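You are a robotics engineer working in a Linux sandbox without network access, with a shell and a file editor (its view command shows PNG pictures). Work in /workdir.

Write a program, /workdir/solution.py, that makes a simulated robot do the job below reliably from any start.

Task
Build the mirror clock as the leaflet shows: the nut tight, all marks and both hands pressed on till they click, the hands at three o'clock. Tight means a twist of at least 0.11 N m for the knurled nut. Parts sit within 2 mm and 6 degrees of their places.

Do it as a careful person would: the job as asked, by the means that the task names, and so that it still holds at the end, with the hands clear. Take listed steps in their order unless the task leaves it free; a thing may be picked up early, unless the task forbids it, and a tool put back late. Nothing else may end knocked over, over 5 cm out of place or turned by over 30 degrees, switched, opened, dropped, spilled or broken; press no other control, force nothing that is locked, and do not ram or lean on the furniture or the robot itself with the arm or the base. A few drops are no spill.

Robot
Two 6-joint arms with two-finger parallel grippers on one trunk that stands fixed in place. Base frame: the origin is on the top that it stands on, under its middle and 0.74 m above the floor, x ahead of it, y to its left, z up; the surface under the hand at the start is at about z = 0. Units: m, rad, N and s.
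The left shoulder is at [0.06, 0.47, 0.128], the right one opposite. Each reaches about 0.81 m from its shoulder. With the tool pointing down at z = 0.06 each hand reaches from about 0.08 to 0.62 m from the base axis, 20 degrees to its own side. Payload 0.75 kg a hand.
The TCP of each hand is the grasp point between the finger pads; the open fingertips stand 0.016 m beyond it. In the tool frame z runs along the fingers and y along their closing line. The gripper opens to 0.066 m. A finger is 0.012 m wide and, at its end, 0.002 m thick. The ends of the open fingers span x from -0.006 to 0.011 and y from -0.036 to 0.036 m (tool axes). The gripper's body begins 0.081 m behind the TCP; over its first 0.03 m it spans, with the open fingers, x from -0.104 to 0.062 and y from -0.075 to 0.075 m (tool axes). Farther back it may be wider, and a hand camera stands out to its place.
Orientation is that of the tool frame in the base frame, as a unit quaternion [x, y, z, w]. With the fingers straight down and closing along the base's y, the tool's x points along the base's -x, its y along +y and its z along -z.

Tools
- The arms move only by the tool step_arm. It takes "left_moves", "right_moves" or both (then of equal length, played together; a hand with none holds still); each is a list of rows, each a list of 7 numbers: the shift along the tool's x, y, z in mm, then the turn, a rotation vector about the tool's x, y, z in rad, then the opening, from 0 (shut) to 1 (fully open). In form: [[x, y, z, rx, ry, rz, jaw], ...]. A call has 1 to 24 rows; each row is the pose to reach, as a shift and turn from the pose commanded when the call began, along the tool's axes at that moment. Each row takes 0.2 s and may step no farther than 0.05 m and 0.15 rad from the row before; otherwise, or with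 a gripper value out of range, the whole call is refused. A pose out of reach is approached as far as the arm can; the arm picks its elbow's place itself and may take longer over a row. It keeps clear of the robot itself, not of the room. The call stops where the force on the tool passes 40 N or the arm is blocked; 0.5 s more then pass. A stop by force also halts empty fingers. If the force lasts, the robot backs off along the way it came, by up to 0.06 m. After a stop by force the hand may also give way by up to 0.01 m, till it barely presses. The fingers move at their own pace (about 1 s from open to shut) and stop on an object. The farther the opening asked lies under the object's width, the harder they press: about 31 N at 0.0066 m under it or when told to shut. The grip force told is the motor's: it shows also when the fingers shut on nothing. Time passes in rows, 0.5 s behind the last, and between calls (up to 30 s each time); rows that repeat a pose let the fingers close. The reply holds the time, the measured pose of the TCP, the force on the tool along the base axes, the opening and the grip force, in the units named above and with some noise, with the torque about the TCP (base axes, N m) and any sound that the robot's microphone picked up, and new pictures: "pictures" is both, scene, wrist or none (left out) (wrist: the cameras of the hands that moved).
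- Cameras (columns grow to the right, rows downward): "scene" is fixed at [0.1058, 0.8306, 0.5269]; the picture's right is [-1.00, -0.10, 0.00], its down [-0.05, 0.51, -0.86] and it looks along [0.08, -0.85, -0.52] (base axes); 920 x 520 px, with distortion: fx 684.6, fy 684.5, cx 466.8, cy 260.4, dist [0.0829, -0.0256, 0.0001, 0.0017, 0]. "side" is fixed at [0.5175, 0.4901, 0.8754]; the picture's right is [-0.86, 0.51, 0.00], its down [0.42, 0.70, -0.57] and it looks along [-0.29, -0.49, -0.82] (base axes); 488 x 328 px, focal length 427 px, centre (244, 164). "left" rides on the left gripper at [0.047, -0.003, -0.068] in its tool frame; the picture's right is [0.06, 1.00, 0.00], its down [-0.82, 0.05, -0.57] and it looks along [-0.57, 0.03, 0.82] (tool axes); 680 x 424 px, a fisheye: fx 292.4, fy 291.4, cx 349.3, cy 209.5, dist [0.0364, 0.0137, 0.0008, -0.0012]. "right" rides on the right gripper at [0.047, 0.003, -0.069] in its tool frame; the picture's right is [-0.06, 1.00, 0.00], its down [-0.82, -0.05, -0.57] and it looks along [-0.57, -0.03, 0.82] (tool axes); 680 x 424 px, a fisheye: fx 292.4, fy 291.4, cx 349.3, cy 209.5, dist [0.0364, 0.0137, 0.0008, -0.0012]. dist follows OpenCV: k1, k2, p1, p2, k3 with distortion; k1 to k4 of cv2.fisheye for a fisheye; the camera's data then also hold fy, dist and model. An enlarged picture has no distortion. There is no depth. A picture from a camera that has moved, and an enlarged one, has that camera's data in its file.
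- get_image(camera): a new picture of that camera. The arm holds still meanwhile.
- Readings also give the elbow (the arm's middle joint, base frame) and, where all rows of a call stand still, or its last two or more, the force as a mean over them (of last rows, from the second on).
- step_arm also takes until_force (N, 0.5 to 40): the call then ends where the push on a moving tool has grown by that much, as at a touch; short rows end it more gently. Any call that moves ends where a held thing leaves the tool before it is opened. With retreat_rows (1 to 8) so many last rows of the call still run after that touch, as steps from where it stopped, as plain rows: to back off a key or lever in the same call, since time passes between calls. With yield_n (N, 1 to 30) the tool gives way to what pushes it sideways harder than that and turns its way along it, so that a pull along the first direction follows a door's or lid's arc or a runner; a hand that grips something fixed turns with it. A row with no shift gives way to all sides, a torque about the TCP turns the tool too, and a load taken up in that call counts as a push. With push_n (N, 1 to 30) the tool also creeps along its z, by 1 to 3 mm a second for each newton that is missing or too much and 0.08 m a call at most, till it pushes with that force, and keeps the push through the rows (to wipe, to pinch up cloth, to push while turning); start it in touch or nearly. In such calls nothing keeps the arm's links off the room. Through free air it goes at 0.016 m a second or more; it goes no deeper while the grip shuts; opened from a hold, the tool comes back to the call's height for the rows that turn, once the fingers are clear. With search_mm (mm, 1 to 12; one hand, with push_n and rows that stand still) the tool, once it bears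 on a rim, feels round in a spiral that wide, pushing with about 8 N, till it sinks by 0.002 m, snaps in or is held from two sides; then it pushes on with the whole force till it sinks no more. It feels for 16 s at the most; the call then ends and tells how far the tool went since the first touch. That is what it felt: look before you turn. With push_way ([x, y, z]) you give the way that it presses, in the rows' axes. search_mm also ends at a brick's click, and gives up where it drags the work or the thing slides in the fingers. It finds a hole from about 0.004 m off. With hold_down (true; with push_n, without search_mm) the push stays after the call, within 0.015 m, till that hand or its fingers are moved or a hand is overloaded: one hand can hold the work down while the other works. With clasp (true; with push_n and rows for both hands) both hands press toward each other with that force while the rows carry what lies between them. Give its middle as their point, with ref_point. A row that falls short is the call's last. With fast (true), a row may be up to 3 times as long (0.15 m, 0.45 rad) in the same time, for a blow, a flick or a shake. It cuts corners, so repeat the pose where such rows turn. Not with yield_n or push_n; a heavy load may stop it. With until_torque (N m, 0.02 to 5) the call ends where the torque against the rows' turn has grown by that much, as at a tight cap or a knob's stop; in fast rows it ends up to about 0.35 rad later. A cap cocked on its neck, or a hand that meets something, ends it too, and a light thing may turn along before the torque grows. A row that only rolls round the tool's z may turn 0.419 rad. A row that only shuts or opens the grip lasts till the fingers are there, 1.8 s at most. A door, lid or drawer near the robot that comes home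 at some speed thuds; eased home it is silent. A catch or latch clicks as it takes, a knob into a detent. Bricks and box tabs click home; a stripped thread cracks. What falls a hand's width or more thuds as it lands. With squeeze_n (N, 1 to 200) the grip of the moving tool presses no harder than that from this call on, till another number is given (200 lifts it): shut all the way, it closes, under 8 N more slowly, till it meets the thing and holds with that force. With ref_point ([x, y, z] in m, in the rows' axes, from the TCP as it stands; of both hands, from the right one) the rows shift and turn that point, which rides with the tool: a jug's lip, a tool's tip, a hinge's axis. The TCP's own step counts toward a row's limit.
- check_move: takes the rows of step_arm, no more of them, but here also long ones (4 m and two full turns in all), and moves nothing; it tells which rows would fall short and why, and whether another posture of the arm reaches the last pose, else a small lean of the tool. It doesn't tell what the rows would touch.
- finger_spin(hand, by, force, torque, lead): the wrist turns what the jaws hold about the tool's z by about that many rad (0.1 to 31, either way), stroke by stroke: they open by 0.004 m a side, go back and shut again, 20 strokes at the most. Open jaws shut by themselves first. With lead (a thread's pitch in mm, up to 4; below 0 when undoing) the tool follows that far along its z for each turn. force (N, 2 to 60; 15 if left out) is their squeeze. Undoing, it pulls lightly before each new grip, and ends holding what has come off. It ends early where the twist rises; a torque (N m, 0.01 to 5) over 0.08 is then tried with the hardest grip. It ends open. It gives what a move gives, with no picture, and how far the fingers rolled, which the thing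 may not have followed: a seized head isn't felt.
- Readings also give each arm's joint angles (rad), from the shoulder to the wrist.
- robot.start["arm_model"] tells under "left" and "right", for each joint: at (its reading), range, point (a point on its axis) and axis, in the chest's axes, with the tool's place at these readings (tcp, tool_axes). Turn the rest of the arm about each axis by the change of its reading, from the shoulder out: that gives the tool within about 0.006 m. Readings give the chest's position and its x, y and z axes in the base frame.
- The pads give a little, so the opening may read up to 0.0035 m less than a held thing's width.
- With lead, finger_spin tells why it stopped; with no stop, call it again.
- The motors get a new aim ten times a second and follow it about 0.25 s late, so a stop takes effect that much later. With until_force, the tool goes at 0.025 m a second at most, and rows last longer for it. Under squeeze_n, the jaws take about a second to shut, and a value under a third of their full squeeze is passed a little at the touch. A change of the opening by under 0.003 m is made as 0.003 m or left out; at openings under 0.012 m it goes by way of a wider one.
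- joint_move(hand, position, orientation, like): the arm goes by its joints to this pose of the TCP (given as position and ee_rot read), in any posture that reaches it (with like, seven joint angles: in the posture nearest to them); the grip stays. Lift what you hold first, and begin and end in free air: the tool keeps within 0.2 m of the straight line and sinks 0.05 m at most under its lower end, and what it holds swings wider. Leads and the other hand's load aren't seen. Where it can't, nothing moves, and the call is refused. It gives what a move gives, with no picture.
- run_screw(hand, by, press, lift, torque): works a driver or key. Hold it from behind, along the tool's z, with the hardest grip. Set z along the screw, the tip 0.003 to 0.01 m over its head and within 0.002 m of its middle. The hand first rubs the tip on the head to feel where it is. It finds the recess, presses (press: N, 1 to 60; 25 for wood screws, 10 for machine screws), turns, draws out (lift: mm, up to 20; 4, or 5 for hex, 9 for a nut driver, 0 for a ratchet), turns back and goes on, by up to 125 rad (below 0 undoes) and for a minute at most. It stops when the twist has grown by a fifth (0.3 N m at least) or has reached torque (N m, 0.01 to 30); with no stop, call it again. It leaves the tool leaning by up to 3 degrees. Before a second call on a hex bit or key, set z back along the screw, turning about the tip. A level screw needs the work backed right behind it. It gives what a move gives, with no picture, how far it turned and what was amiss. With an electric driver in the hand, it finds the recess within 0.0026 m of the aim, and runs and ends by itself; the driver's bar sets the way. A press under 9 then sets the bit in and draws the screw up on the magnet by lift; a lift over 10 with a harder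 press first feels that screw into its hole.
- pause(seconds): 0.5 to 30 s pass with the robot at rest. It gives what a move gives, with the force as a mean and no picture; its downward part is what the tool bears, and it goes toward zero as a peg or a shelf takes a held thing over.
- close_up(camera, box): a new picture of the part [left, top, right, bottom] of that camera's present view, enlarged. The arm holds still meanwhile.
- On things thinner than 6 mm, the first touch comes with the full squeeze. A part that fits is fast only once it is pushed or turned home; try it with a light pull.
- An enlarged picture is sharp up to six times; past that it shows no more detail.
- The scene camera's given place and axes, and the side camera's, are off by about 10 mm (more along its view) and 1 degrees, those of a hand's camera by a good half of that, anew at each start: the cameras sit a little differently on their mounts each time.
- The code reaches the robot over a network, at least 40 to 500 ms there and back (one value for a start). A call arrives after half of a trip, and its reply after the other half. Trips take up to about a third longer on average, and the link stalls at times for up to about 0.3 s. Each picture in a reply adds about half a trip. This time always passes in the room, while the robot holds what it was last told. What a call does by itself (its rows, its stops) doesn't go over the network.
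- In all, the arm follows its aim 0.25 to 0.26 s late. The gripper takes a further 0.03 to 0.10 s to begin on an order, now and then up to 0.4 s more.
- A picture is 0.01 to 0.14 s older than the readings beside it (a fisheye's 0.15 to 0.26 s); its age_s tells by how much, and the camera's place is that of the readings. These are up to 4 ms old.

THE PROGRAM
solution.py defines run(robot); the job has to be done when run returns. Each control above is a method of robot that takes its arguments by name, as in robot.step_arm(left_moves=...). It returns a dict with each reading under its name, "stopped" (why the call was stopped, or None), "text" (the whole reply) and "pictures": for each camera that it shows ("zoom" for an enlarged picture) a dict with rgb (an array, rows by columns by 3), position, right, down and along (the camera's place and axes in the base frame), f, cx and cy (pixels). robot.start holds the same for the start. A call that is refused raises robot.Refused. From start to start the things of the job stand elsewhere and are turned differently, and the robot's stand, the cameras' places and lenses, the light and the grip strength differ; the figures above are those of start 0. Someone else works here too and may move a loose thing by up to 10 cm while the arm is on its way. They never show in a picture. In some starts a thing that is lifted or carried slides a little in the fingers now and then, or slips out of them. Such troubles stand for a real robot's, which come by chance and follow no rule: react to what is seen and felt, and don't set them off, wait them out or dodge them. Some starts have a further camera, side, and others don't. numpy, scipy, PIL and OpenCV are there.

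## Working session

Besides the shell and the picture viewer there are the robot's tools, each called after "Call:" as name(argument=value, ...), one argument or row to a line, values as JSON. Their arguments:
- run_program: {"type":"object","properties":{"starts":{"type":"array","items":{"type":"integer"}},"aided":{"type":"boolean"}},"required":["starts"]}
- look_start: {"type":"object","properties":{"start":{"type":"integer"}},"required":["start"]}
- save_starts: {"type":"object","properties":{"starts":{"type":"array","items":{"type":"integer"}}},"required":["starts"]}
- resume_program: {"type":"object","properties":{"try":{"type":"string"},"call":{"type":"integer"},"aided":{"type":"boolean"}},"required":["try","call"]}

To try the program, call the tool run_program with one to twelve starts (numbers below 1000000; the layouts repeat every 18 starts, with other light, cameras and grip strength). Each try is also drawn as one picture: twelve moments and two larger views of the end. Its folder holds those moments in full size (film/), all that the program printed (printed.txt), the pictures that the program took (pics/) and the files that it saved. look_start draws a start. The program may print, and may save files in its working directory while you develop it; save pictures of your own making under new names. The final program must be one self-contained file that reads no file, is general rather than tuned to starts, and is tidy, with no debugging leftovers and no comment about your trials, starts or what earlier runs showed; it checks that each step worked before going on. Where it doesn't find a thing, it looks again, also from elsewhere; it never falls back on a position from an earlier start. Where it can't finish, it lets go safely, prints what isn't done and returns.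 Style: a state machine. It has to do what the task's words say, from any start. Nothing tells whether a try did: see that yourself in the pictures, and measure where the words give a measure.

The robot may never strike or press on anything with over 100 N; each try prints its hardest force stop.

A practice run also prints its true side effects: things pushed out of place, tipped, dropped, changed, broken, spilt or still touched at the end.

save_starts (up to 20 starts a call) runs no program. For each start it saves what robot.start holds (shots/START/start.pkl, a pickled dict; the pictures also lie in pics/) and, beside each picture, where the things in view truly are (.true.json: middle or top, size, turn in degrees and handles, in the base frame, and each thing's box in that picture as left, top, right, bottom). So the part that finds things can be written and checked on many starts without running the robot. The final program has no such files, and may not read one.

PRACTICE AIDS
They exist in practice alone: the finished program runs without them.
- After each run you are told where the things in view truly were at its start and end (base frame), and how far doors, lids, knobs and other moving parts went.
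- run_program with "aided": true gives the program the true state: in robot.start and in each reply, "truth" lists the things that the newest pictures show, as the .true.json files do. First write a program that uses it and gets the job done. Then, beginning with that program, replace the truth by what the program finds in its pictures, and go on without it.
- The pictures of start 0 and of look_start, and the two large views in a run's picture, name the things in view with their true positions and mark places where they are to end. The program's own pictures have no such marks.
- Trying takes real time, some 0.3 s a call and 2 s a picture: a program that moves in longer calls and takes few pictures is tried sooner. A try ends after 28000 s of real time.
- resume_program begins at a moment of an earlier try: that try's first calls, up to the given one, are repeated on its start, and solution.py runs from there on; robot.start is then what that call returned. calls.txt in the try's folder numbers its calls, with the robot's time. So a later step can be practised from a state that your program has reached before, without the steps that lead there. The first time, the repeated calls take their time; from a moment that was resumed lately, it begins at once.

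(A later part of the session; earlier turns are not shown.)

```bash
cd /workdir && cat src/f_parts.py src/g_plan.py
```

```text
# ---------------------------------------------------------------- the parts and how they look
# Part frame: origin in the middle of the underside (of a hand's hub), z up, x along a hand's blade or to a lobe.

MAT_Z = 0.008
ROUND = np.pi / 18  # the step in which round parts are turned


def turned(*levels, count=32, phase=0.0):
    """The corners of a solid of revolution, given as (radius, height) levels."""
    return np.concatenate([ring(radius, z, count, phase) for radius, z in levels])


def blade(half_outline):
    return np.array([(x, side * y, z) for x, y in half_outline for side in (-1, 1) for z in (0.8, 2.8)])


def postures(tilts, ways, turns):
    """Orientations to try: each tilt toward each of several ways, with each turn about the part's own axis."""
    return np.array([rot_z(way) @ rot_y(np.radians(tilt)) @ rot_z(turn - way)
                     for tilt in tilts
                     for way in (np.arange(ways) * 2 * np.pi / ways if tilt % 180 else [0])
                     for turn in (np.add(turns, way) if tilt == 90 else turns)])


class Kind:
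    """A kind of part, sizes in millimetres: convex solids, inlays of another colour on top, and rims seen on top."""

    def __init__(self, name, colour, solids, inlays, rims, symmetry, orientations, width, tips):
        self.name, self.colour, self.orientations = name, colour, orientations
        self.solids, self.inlays, self.rims = ([0.001 * np.asarray(x) for x in group] for group in (solids, inlays, rims))
        self.corners = np.concatenate(self.solids)
        self.height = self.corners[:, 2].max()
        self.middle = np.array([0, 0, self.height / 2])
        self.centre = (self.corners.min(0) + self.corners.max(0)) / 2
        self.radius = np.linalg.norm(self.corners - self.centre, axis=1).max()
        self.turns = np.array([pose(rot_z(a)) for a in np.arange(0, 6.28, symmetry)])  # those that leave it the same
        self.width = 0.001 * width  # between the fingers, which close along its y
        self.tips = 0.001 * tips  # how high above its underside the fingertips take it
        self.is_mark, self.is_hand = name.endswith('mark'), name.endswith('hand')
        self.cloud = np.r_[self.corners[::3], np.linspace(self.middle, self.corners[self.corners[:, 0].argmax()], 12)]


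def round_mark(colour):
    return Kind(colour + ' mark', colour, [turned((10.4, 0), (11, 0.6), (11, 15.1), (10.1, 16))], [ring(4.6, 16, 32)], [],
                ROUND, postures((0, 20, 40, 90, 180), 18, [0]), 22, 8)


def clock_hand(name, colour, hub, stem, leaf, rims):
    return Kind(name, colour, [turned((7, 0), (8, 1), *hub), blade(stem), blade(leaf)], [], rims,
                2 * np.pi, postures([0], 1, np.radians(np.arange(0, 360, 3))), 16.5, 3.5)


YELLOW, GREEN = round_mark('yellow'), round_mark('green')
RED = Kind('red mark', 'red', [turned((13.3, 0), (14.15, 0.6), (14.15, 15.4), (13.3, 16), count=4, phase=np.pi / 4)],
           [ring(5.65, 16, 4, np.pi / 4)], [], np.pi / 2,
           postures((0, 20, 40, 90, 180), 18, np.radians(np.arange(0, 90, 10))), 20, 8)
ROSETTE = Kind('rosette', 'orange', [turned((22.3, 0), (23, 0.7), (23, 9.2))]
               + [turned((5.9, 0), (6.63, 0.7), (6.63, 9.3), (6, 10), count=16) + lobe for lobe in ring(21.1, 0, 10)],
               [ring(2.6, 10, 12) + dot for dot in ring(22.15, 0, 10)], [], np.pi / 5,
               postures((0, 15), 12, np.radians(np.arange(0, 36, 4))), 52.3, 3.5)
NUT = Kind('nut', 'yellow', [turned((12.2, 0), (12.8, 0.7), (12.8, 8.4), (12.05, 9.2))], [],
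           [ring(5.27, 9.2, 32), ring(12.05, 9.2, 32)], ROUND, postures((0, 20, 40, 90), 12, [0]), 25, 3.5)
HOUR_HAND = clock_hand('hour hand', 'white', [(8, 9.7), (7.7, 10)], [(6, 3), (32.7, 1.93)],
                       [(31.7, 1.93), (37, 4.4), (42.9, 6.5), (48.7, 5.75), (56, 0.5)], [ring(2.55, 10, 24)])
MINUTE_HAND = clock_hand('minute hand', 'yellow', [(8.05, 10), (7.5, 10.5), (5, 12), (1.5, 13)], [(6, 3.1), (57.8, 1.87)],
                         [(56.8, 1.87), (61.9, 3.33), (67.5, 4.62), (73, 3.9), (80, 0.5)], [])
KINDS = [RED, YELLOW, GREEN, ROSETTE, NUT, HOUR_HAND, MINUTE_HAND]


def tones(rgb, blur):
    """Per pixel: red over green, green over blue and brightness, as logarithms."""
    c = np.log(cv2.GaussianBlur(rgb.astype(np.float32), (0, 0), blur) + 8)
    return np.dstack([c[..., 0] - c[..., 1], c[..., 1] - c[..., 2], c[..., 1]])


def colour_masks(picture):
    """For each colour of part, the pixels that have it."""
    red, yellow, light = np.moveaxis(tones(picture.rgb, 0.6 if picture.fisheye else 1.5), -1, 0)
    wood = (red > -0.05) & (red < 0.42) & (yellow > 0.08) & (yellow < 0.62) & (light > 4)
    red_0, yellow_0, light_0 = ([np.median(x[wood]) for x in (red, yellow, light)] if wood.mean() > 0.05 else (0.2, 0.3, 4.9))
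    warm = red - red_0 - 0.55 * (yellow - yellow_0)
    return {'red': (warm > 0.17) & (yellow > -0.1) & (yellow < 0.12 + 0.3 * red) & (light > 2.7),
            'orange': (warm > 0.08) & (yellow > 0.2 + 0.3 * red) & (red > red_0 + 0.18) & (light > 3.3),
            'green': (warm < -0.25) & (red < red_0 - 0.2) & (yellow > 0.02) & (light > 3.2),
            'yellow': (warm < -0.06) & (yellow > yellow_0 + 0.24) & (red > -0.12) & (light > 3.3),
            'white': (yellow + red < 0.45 * (yellow_0 + red_0) - 0.02) & (yellow + red > -0.22) & (light > light_0 - 0.15)}


class Blob:
    """A patch of one colour, measured as if it lay on the table, or on the dial where it is seen against that."""

    def __init__(self, colour, contour, picture, camera, dial):
        self.colour, self.contour = colour, contour
        self.off_axis = norm(picture.on_plane(camera, contour, dial[2, 3] + 0.006).mean(0)[:2] - dial[:2, 3])
        z = dial[2, 3] + 0.006 if self.off_axis < DIAL_RADIUS else MAT_Z + 0.006
        self.outline = picture.on_plane(camera, contour, z)
        flat = self.outline[:, :2].astype(np.float32)
        (x, y), sides, _ = cv2.minAreaRect(flat)
        self.place = np.array([x, y, z])
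        self.distance = norm(self.place - camera[:3, 3])
        self.area, self.length, self.width = cv2.contourArea(flat), max(sides), min(sides)
        self.whole = bool(picture.inside(contour, 3).all())

    def kinds(self):
        """The kinds of part that it may be."""
        def fits(kind):
            if kind.is_hand:
                return 0.7 < self.length / np.ptp(kind.corners[:, 0]) < 1.4 and self.width < 0.034 and self.area > 150e-6
            if kind is ROSETTE:
                return 0.04 < self.length < 0.085 and self.area > 500e-6
            return 0.017 < self.length < 0.05 and self.width > 0.011 and self.area > 150e-6
        return [kind for kind in KINDS if kind.colour == self.colour and fits(kind)]


def find_blobs(picture, camera, dial):
    """The patches that may be parts."""
    blobs = []
    size = 3 if picture.fisheye else 9
    for colour, mask in colour_masks(picture).items():
        mask = cv2.morphologyEx(mask.astype(np.uint8), cv2.MORPH_CLOSE, np.ones((size, size), np.uint8))
        if not picture.fisheye:
            mask = cv2.morphologyEx(mask, cv2.MORPH_OPEN, np.ones((5, 5), np.uint8))
        for contour in cv2.findContours(mask, cv2.RETR_EXTERNAL, cv2.CHAIN_APPROX_NONE)[0]:
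            if cv2.contourArea(contour) > 4 * size * size:
                blobs.append(Blob(colour, contour[:, 0].astype(float), picture, camera, dial))
    return [blob for blob in blobs if blob.kinds()]


def guess_poses(kind, blob, picture, camera, count):
    """The poses, in the camera's frame, whose outline best matches a blob's; the first is upright, no two are alike."""
    rays = picture.rays(blob.contour)
    aim = turn_between(UP, rays.mean(0))
    rays = rays @ aim
    ways = ring(1, 0, 36)[:, :2]
    seen = (rays[:, :2] / rays[:, 2:] @ ways.T).max(0)
    distance = blob.distance
    orientations = camera[:3, :3].T @ kind.orientations
    corners = (kind.corners - kind.centre) @ np.swapaxes(aim.T @ orientations, 1, 2)
    reach = (corners[..., :2] / (distance + corners[..., 2:]) @ ways.T).max(1)
    basis = np.concatenate([reach[..., None], np.broadcast_to(ways, (len(reach), 36, 2))], -1)
    solution = np.linalg.pinv(basis) @ seen
    miss = distance * np.std(np.einsum('kij,kj->ki', basis, solution) - seen, axis=1)
    places = np.c_[solution[:, 1:], np.ones(len(miss))] @ aim.T * (distance / solution[:, :1]) - orientations @ kind.centre
    poses = []
    order = np.argsort(miss + 0.001 * np.abs(solution[:, 0] - 1))
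    for k in [order[kind.orientations[order, 2, 2] > 0.99][0], *order]:
        if all(T[:3, 2] @ orientations[k, :, 2] < (0.985 if kind is ROSETTE else 0.88) or (kind.is_hand and T[:3, 0] @ orientations[k, :, 0] < 0)
               for T in poses):
            poses.append(pose(orientations[k], places[k]))
            if len(poses) == count:
                break
    return poses


def behind_fingers(points, eye, width):
    """Which points of the hand frame the fingers hide from the eye."""
    p = points[:, None] + np.linspace(0.01, 0.5, 50)[:, None] * (eye - points)[:, None]
    x, y, z = p[..., 0], np.abs(p[..., 1]) - width / 2, p[..., 2]
    return ((z > -0.001) & (y > 0.0012) & (y < 0.003 + 0.5 * z) & (x > -0.0066 - 0.3 * z) & (x < 0.0062 + 0.2 * z)).any(1)


class Fitter:
    """Fits parts to the edges of one close picture. Poses are in the camera's frame."""

    def __init__(self, picture, mount, width):
        self.picture, self.mount, self.width = picture, mount, width
        self.tones = tones(picture.rgb, 1.0)
        bins = np.clip((self.tones - [-1.6, -1.6, 2.0]) / [0.1, 0.1, 0.25], 0, [35, 43, 15]).astype(int)
        self.bins = np.ravel_multi_index(np.moveaxis(bins, -1, 0), (36, 44, 16))

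    def pixels(self, T, points):
        return self.picture.project(apply(T, points))

    def faces_camera(self, kind, T):
        return T[:3, 2] @ unit(apply(T, 2 * kind.middle)) < -0.25

    def scale(self, kind, T):
        """Pixels per metre at the part."""
        return self.picture.f[0] / apply(T, kind.middle)[2]

    def likeness(self, kind, T):
        """How much each pixel is coloured like the part rather than like what is round it, from 0 to 1."""
        body, inlay = np.zeros((2, *self.bins.shape), np.uint8)
        for solid in kind.solids:
            cv2.fillConvexPoly(body, cv2.convexHull(np.round(self.pixels(T, solid)).astype(np.int32)), 1)
        for curve in (kind.inlays if self.faces_camera(kind, T) else []):
            cv2.fillPoly(inlay, [np.round(self.pixels(T, curve)).astype(np.int32)], 1)
        body[inlay > 0] = 0
        gap = 0.0006 * self.scale(kind, T)
        inside = cv2.distanceTransform(body, cv2.DIST_L2, 3) > gap
        outside = cv2.distanceTransform(1 - body, cv2.DIST_L2, 3)
        shares = []
        for region in (inside, (outside > gap) & (outside < 10 * gap)):
            counts = np.bincount(self.bins[region], minlength=36 * 44 * 16).reshape(36, 44, 16) / max(region.sum(), 1)
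            shares.append(gaussian_filter(counts, (0.6, 0.6, 0.8)).ravel() + 1e-6)
        return (shares[0] / (shares[0] + shares[1])).astype(np.float32)[self.bins]

    def outline(self, kind, T):
        """Visible points of the part's edges, their normals away from its colour, and whether the colour changes there."""
        curves = []
        for solid in kind.solids:
            pixels = self.pixels(T, solid).astype(np.float32)
            order = cv2.convexHull(pixels, returnPoints=False)[:, 0]
            curves.append((solid[order], pixels[order], 1))
        hulls = [pixels for _, pixels, _ in curves]
        if self.faces_camera(kind, T):
            curves += [(curve, self.pixels(T, curve), -1) for curve in kind.inlays]
            curves += [(curve, self.pixels(T, curve), 0) for curve in kind.rims]
        spacing = 0.0009 * self.scale(kind, T)
        result = []
        for points, pixels, sense in curves:
            sides = np.roll(pixels, -1, 0) - pixels
            ends = np.r_[0, np.cumsum(np.linalg.norm(sides, axis=1))]
            along = np.interp(np.arange(spacing / 2, ends[-1], spacing), ends, np.arange(len(ends)))
            k, share = along.astype(int) % len(points), along[:, None] % 1
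            here = pixels[k] + share * sides[k]
            normals = unit(sides[k])[:, ::-1] * [1, -1]
            normals *= (sense or 1) * np.sign(((here - pixels.mean(0)) * normals).sum(1))[:, None]
            free = np.array([sense < 1 or all(hull is pixels or cv2.pointPolygonTest(hull, tuple(map(float, u)), True) < -2
                                              for hull in hulls) for u in here], bool)
            spots = points[k] + share * (np.roll(points, -1, 0) - points)[k]
            result.append(np.c_[spots, normals, np.full(len(k), abs(sense))][free])
        result = np.concatenate(result)
        shown = self.picture.inside(self.pixels(T, result[:, :3]), 4)
        shown &= ~behind_fingers(apply(self.mount @ T, result[:, :3]), self.mount[:3, 3], self.width)
        return result[shown, :3], result[shown, 3:5], result[shown, 5] > 0

    def edges(self, likeness, pixels, normals, coloured, reach):
        """For each point, how far along its normal the best edge lies, and how strong that edge is."""
        steps = np.arange(-int(reach) - 3, int(reach) + 4)
        line = pixels[:, None] + steps[:, None] * normals[:, None]

        def change(values):
            return values[:, :-4] + values[:, 1:-3] - values[:, 3:-1] - values[:, 4:]
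        contrast = np.linalg.norm(change(sample(self.tones, line)) * [1, 1, 0.7], axis=-1) / 2
        contrast = contrast / (contrast + 0.2)
        fall = change(sample(likeness, line)) / 2
        strength = np.where(coloured[:, None], contrast * np.clip(0.3 + fall, 0.05, 1), 0.7 * contrast)
        k = 1 + np.argmax((strength * np.exp(-0.4 * (steps[2:-2] / reach) ** 2))[:, 1:-1], 1)
        before, best, after = (strength[np.arange(len(k)), k + d] for d in (-1, 0, 1))
        return steps[2:-2][k] + np.clip(0.5 * (before - after) / np.minimum(before + after - 2 * best, -1e-6), -1, 1), best

    def refine(self, kind, T, leash, reaches=(0.002, 0.0012, 0.0007, 0.0004)):
        """The part's pose near T, and the share of its edges that the picture bears out."""
        for reach in reaches:
            points, normals, coloured = self.outline(kind, T)
            if len(points) < 20:
                return T, 0.0
            scale, pixels = self.scale(kind, T), self.pixels(T, points)
            shift, strength = self.edges(self.likeness(kind, T), pixels, normals, coloured, max(3.0, reach * scale))
            seen, weight = pixels + shift[:, None] * normals, np.minimum(strength / 0.3, 1) / (0.25 * reach * scale)

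            def moved(x):
                return T @ pose(p=kind.middle) @ twist(x * SMALL) @ pose(p=-kind.middle)
            x = fit(lambda x: ((self.pixels(moved(x), points) - seen) * normals).sum(1) * weight,
                    lambda x: np.r_[leash(moved(x)), x / 20], np.zeros(6), 2)[0]
            T = moved(x)
        miss = ((self.pixels(T, points) - seen) * normals).sum(1) / scale
        return T, float(np.mean(np.minimum(strength / 0.25, 1) * np.exp(-0.5 * (miss / (0.0004 if kind is NUT else 0.00022)) ** 2)))

    def shows_mirror(self, kind, T):
        """Whether the top of a mark at that pose has a patch in its middle that is not of the mark's colour."""
        def tint(radii):
            points = np.concatenate([ring(radius, kind.height, 16) for radius in radii])
            return sample(self.tones, self.pixels(T, points))[:, :2]
        body = np.median(tint((0.0082, 0.009)), 0)
        return np.percentile(np.linalg.norm(tint((0.001, 0.002, 0.003, 0.0036)) - body, axis=1), 70) > 0.3 * norm(body)


def flipped(kind, T):
    return T @ pose(p=kind.middle) @ pose(rot_x(np.pi)) @ pose(p=-kind.middle)


def foot_of(kind, T):
    return float(apply(T, kind.corners)[:, 2].min())


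def recognise(fitter, camera, blob, levels):
    """The kind and the pose in the base frame that explain a blob best, and how well; the part rests on one of the levels."""
    best = None, None, 0.0
    for kind in blob.kinds():
        def rests(T):
            return np.array([min(foot_of(kind, camera @ T) - levels, key=abs) / 0.001])

        def keeps(axis, give):
            return lambda T: np.r_[rests(T), np.cross(T[:3, 2], axis) / give]
        for k, guess in enumerate(guess_poses(kind, blob, fitter.picture, camera, 2 if kind.is_hand else 6)):
            if kind.is_mark and guess[:3, 2] @ guess[:3, 3] > 0:
                guess = flipped(kind, guess)
            T, _ = fitter.refine(kind, guess, keeps(guess[:3, 2], 0.05 if k else 0.003), (0.0035, 0.002, 0.0012))
            if kind.is_mark and not fitter.shows_mirror(kind, T):
                T = flipped(kind, T)
            T, score = fitter.refine(kind, T, keeps(guess[:3, 2], 1 if k else 0.003), (0.001, 0.0007, 0.0004))
            score -= 0.08 * (k > 0) + 0.03 * max(abs(rests(T)[0]) - 2.5, 0)
            if kind is NUT and tilt_of(camera @ T) > np.pi / 2:
                T = flipped(kind, T)
            if score > best[2]:
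                best = kind, camera @ T, score
    return best


# ---------------------------------------------------------------- planning

WRIST = np.array([0.003, 0, 0.216])  # in the hand frame
VIEW = pose(p=[-0.012, 0, 0.05])  # from a grasp to where the hand looks at it
TALL = 1.0
LEANS = np.array([pose(rot_y(a)) for a in np.linspace(-0.6, 0.6, 13)])
YAWS = np.array([pose(rot_z(a)) for a in np.arange(24) * np.pi / 12])
SPARE = 0.013  # by how much the fingers open beyond a part


def lattice(xs, ys, zs):
    return np.stack(np.meshgrid(xs, ys, zs), -1).reshape(-1, 3)


def hand_points(opening):
    """Points on the gripper in the hand frame; those of its body and camera are set low to leave them more room."""
    fingers = [lattice([-0.0065 - 0.3 * z, 0.0055 + 0.2 * z],
                       np.outer([-1, 1], [opening / 2, min(opening / 2 + 0.002 + 0.5 * z, 0.075)]).ravel(), [z])
               for z in (0, 0.005, 0.01, 0.018, 0.028, 0.04, 0.055, 0.075)]
    body = lattice(np.linspace(-0.062, 0.107, 9), np.linspace(-0.075, 0.075, 7), [0.088, 0.13])
    camera = lattice([-0.065, -0.045, -0.025], [-0.02, 0, 0.02], [0.062])
    return np.concatenate([*fingers, body, camera, ring(0.035, 0, 8) + WRIST])


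class Relief:
    """A height map of what stands on the table, made of convex shapes: each is some points and its top."""

    STEP, CORNER, SHAPE = 0.002, np.array([-0.3, -0.8]), (800, 550)
    TIGHT, WIDE = 0.002, 0.012

    def __init__(self, shapes):
        heights = np.zeros(self.SHAPE, np.float32)
        for points, top in sorted(shapes, key=lambda shape: shape[1]):
            cv2.fillConvexPoly(heights, cv2.convexHull(self.cells(points)), float(top))
        self.maps = {margin: cv2.dilate(heights, cv2.getStructuringElement(cv2.MORPH_ELLIPSE, (size, size)))
                     for margin in (self.TIGHT, self.WIDE) for size in [2 * round(margin / self.STEP) + 1]}

    def cells(self, points):
        return np.clip(np.round((points[:, :2] - self.CORNER) / self.STEP), 0, np.array(self.SHAPE[::-1]) - 1).astype(np.int32)

    def rise(self, points, margin):
        """How far the points have to rise to clear all low things, and whether a tall one is in their way."""
        x, y = self.cells(points).T
        heights = self.maps[margin][y, x]
        return float((np.where(heights < TALL, heights, 0) - points[:, 2]).max()), bool((heights >= TALL).any())

    def crowding(self, arm, hand, points):
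        """The cost of how near to other things the hand, with these points, and the forearm come in that pose."""
        wrist = apply(hand, WRIST)
        back = unit((arm.chain.shoulder - wrist) * [1, 1, 0])
        forearm = wrist + lattice(np.linspace(0, min(0.3, arm.chain.span(wrist) - 0.12), 9).clip(0), [-0.035, 0.035], [0]) \
            @ np.array([back, np.cross(UP, back), UP])
        points = np.r_[apply(hand, points), forearm]
        (tight, blocked), (wide, close) = self.rise(points, self.TIGHT), self.rise(points, self.WIDE)
        if blocked or arm.posture(hand) is None or arm.posture(lifted(hand, 0.03)) is None:
            return np.inf
        return (tight > 0) * (40 + 2000 * tight) + 3 * (wide > 0) + 5 * close


def strain(arm, hands):
    """How awkward each hand pose is for the arm; infinite where it is out of reach."""
    wrist = hands[..., :3, :3] @ WRIST + hands[..., :3, 3] - arm.chain.shoulder
    reach = np.linalg.norm(wrist + 0.03 * UP, axis=-1)
    tilt = np.arccos(np.clip(hands[..., 2, 2], -1, 1))
    heading = wrap(np.arctan2(hands[..., 1, 0], hands[..., 0, 0]) - np.arctan2(wrist[..., 1], wrist[..., 0]))
    cost = (tilt / 0.3) ** 2 + (heading / 1.5) ** 2 + (np.maximum(reach - 0.55, 0) / 0.025) ** 2
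    return np.where((reach < 0.597) & (np.abs(heading) < 2.85), cost, np.inf)


def cheapest(costs, surcharge):
    """The index of the least cost, where surcharge(index) adds what is slow to reckon; None if none is finite."""
    least, choice = np.inf, None
    for k in np.argsort(costs)[:600]:
        if costs[k] >= least:
            break
        total = costs[k] + surcharge(k)
        if total < least:
            least, choice = total, k
    return choice


def plan_view(arm, relief, point, dislike):
    """A pose from which the hand looks at the point; dislike(rays) is the cost of the directions toward the camera."""
    hands = (pose(p=point) @ YAWS[:, None] @ LEANS[1::2] @ VIEW).reshape(-1, 4, 4)
    hands = np.r_[hands, pose(p=point) @ YAWS @ VIEW]
    rays = unit((hands @ arm.mount)[:, :3, 3] - point)
    points = hand_points(FULL_OPENING)
    k = cheapest(strain(arm, hands) + dislike(rays), lambda k: relief.crowding(arm, hands[k], points))
    if k is None:
        raise Trouble('no pose to look from')
    return hands[k]


def grasps(kind, part, floor):
    """Hand poses that take the part, the width between the fingers in each, and how much the floor keeps each too high."""
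    depth = 0.004 if kind.is_mark else 0.003
    ways = [(turn[:3, 1], [0, 0, kind.tips + depth], kind.width) for turn in kind.turns]
    if kind.is_hand:
        ways.append((-ways[0][0], *ways[0][1:]))
    if kind.is_mark:
        ways += [(sense * UP, kind.middle, kind.height) for sense in (-1, 1)]
    hands, widths, lifts = [], [], []
    for axis, point, width in ways:
        across = part[:3, :3] @ axis
        if abs(across[2]) < 0.45:
            up = unit(UP - across[2] * across)
            leaning = pose(np.c_[np.cross(across, up), across, up], apply(part, point)) @ LEANS @ pose(p=-depth * UP)
            tips = lattice([-0.005, 0.005], [-(width + SPARE) / 2, (width + SPARE) / 2], [0])
            lift = np.maximum(floor + 0.0025 - (leaning[:, 2, :3] @ tips.T).min(1) - leaning[:, 2, 3], 0) / leaning[:, 2, 2]
            leaning[:, :3, 3] += lift[:, None] * leaning[:, :3, 2]
            hands.append(leaning)
            widths += [width] * len(lift)
            lifts.append(lift)
    if not hands:
        raise Trouble(f'the {kind.name} lies so that it cannot be taken')
    return np.concatenate(hands), np.array(widths), np.concatenate(lifts)


def seating(arm, kind, seat, helds):
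    """For each way of holding the part and each of its turns: the hand pose that seats it, and its cost."""
    hands = seat @ kind.turns @ inv(helds)[:, None]
    return hands, np.where(hands[..., 2, 2] > np.cos(0.42), strain(arm, hands), np.inf)


def landing(kind, helds):
    """For each way of holding the part and each lean of the hand: the cost of how it lands when it is let go."""
    tilt = np.arccos(np.clip((LEANS @ helds[:, None])[..., 2, 2], -1, 1))
    lying = np.where((np.abs(tilt - np.pi / 2) < 0.42) & kind.is_mark, 30 + ((tilt - np.pi / 2) / 0.2) ** 2, np.inf)
    return np.where(tilt < 0.65, (tilt / 0.22) ** 2, lying)


def plan_grasp(arm, relief, kind, part, floor, seat, shunned):
    """The hand pose that takes the part so that it can be seated, or else set down well, and the width it takes."""
    hands, widths, lifts = grasps(kind, part, floor)
    helds = inv(hands) @ part
    direct = seating(arm, kind, seat, helds)[1].min(1)
    indirect = 9 + (landing(kind, helds) + (np.arccos(LEANS[:, 2, 2]) / 0.3) ** 2).min(1)
    costs = strain(arm, hands) + np.minimum(direct, indirect) + (lifts / 0.0015) ** 2 + (hands[:, 2, 1] / 0.12) ** 2
    if kind is ROSETTE:
        costs += (helds[:, 0, 2] / 0.1) ** 2
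    for hand in shunned:
        costs += 15 * (np.einsum('kij,ij->k', hands[:, :3, :3], hand[:3, :3]) > 1 + 2 * np.cos(0.35))
    k = cheapest(costs, lambda k: relief.crowding(arm, hands[k], hand_points(widths[k] + SPARE))
                 + relief.crowding(arm, hands[k] @ VIEW, hand_points(FULL_OPENING)))
    if k is None:
        raise Trouble(f'the {kind.name} is out of reach')
    return hands[k], widths[k]


def plan_seating(arm, relief, kind, seat, held):
    """The hand pose in which the held part sits at its seat, or None if there is no good one."""
    hands, costs = (x[0] for x in seating(arm, kind, seat, held[None]))
    costs = costs + 0.1 * np.linalg.norm(hands[:, :3, :3] - arm.hand[:3, :3], axis=(1, 2))
    points = hand_points(kind.width + SPARE)
    k = cheapest(costs, lambda k: relief.crowding(arm, lifted(hands[k], 0.003), points))
    return None if k is None else hands[k]


def plan_spot(arm, relief, kind, held, dial, next_arm):
    """A hand pose in which the held part rests on the dial's free face, where the next arm can take it."""
    parts = LEANS @ held
    leans = LEANS.copy()
    leans[:, :2, 3] = -(parts[:, :3, :3] @ kind.middle + parts[:, :3, 3])[:, :2]
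    leans[:, 2, 3] = [-foot_of(kind, part) for part in parts]
    spots = np.array([pose(p=p) for p in apply(dial, np.r_[ring(0.046, 0, 12), ring(0.058, 0, 12)])])
    hands = spots[:, None, None] @ YAWS[:, None] @ leans
    far = np.array([max(next_arm.chain.span(spot[:3, 3]) - 0.45, 0) / 0.04 for spot in spots])
    costs = (strain(arm, hands) + landing(kind, held[None])[0] + far[:, None, None] ** 2).ravel()
    hands = hands.reshape(-1, 4, 4)
    points = np.r_[hand_points(arm.width + SPARE), apply(held, kind.cloud)]
    k = cheapest(costs, lambda k: relief.crowding(arm, lifted(hands[k], 0.002), points))
    if k is None:
        raise Trouble(f'no place to set the {kind.name} down')
    return hands[k]


def plan_path(arm, relief, goal, points):
    """Poses by which the hand, with these points, gets to the goal: as low as is safe, and round tall things."""
    chain, start = arm.chain, arm.hand
    if near(start, goal, 0.008, 0.15):
        return []
    free = [*(chain.shoulder + rot_z(-0.75 * arm.sign) @ [0.3, 0, 0])[:2], 0.1]
    turned_to = [pose(rot_z(chain.bearing(free) - chain.bearing(T[:3, 3])) @ T[:3, :3], free) for T in (start, goal)]
    best = None
    for stops in ([], turned_to[1:], turned_to[:1], turned_to):
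        poses = [start]
        for a, b in zip([start, *stops], [*stops, goal]):
            count = 1 + int(max(norm(a[:3, 3] - b[:3, 3]) / 0.025, abs(chain.heading(a) - chain.heading(b)) / 0.13))
            poses += [chain.between(a, b, (k + 1) / count) for k in range(count)]
        faults = sum(relief.rise(apply(T, points), relief.TIGHT)[1] for T in poses) + 0.5 * len(stops)
        if best is None or faults < best[0]:
            best = faults, poses
        if faults < 1:
            break
    poses = best[1]
    needs = np.array([T[2, 3] + max(relief.rise(apply(T, points), relief.WIDE)[0] + 0.01, 0) for T in poses])
    needs = np.max([needs, np.r_[needs[1:], 0], np.r_[0, needs[:-1]]], 0)
    heights = np.minimum(np.maximum.accumulate(needs), np.maximum.accumulate(needs[::-1])[::-1])
    poses = [lifted(T, z - T[2, 3]) for T, z in zip(poses, heights)]
    return [T for T in poses if arm.posture(T) is not None]
```

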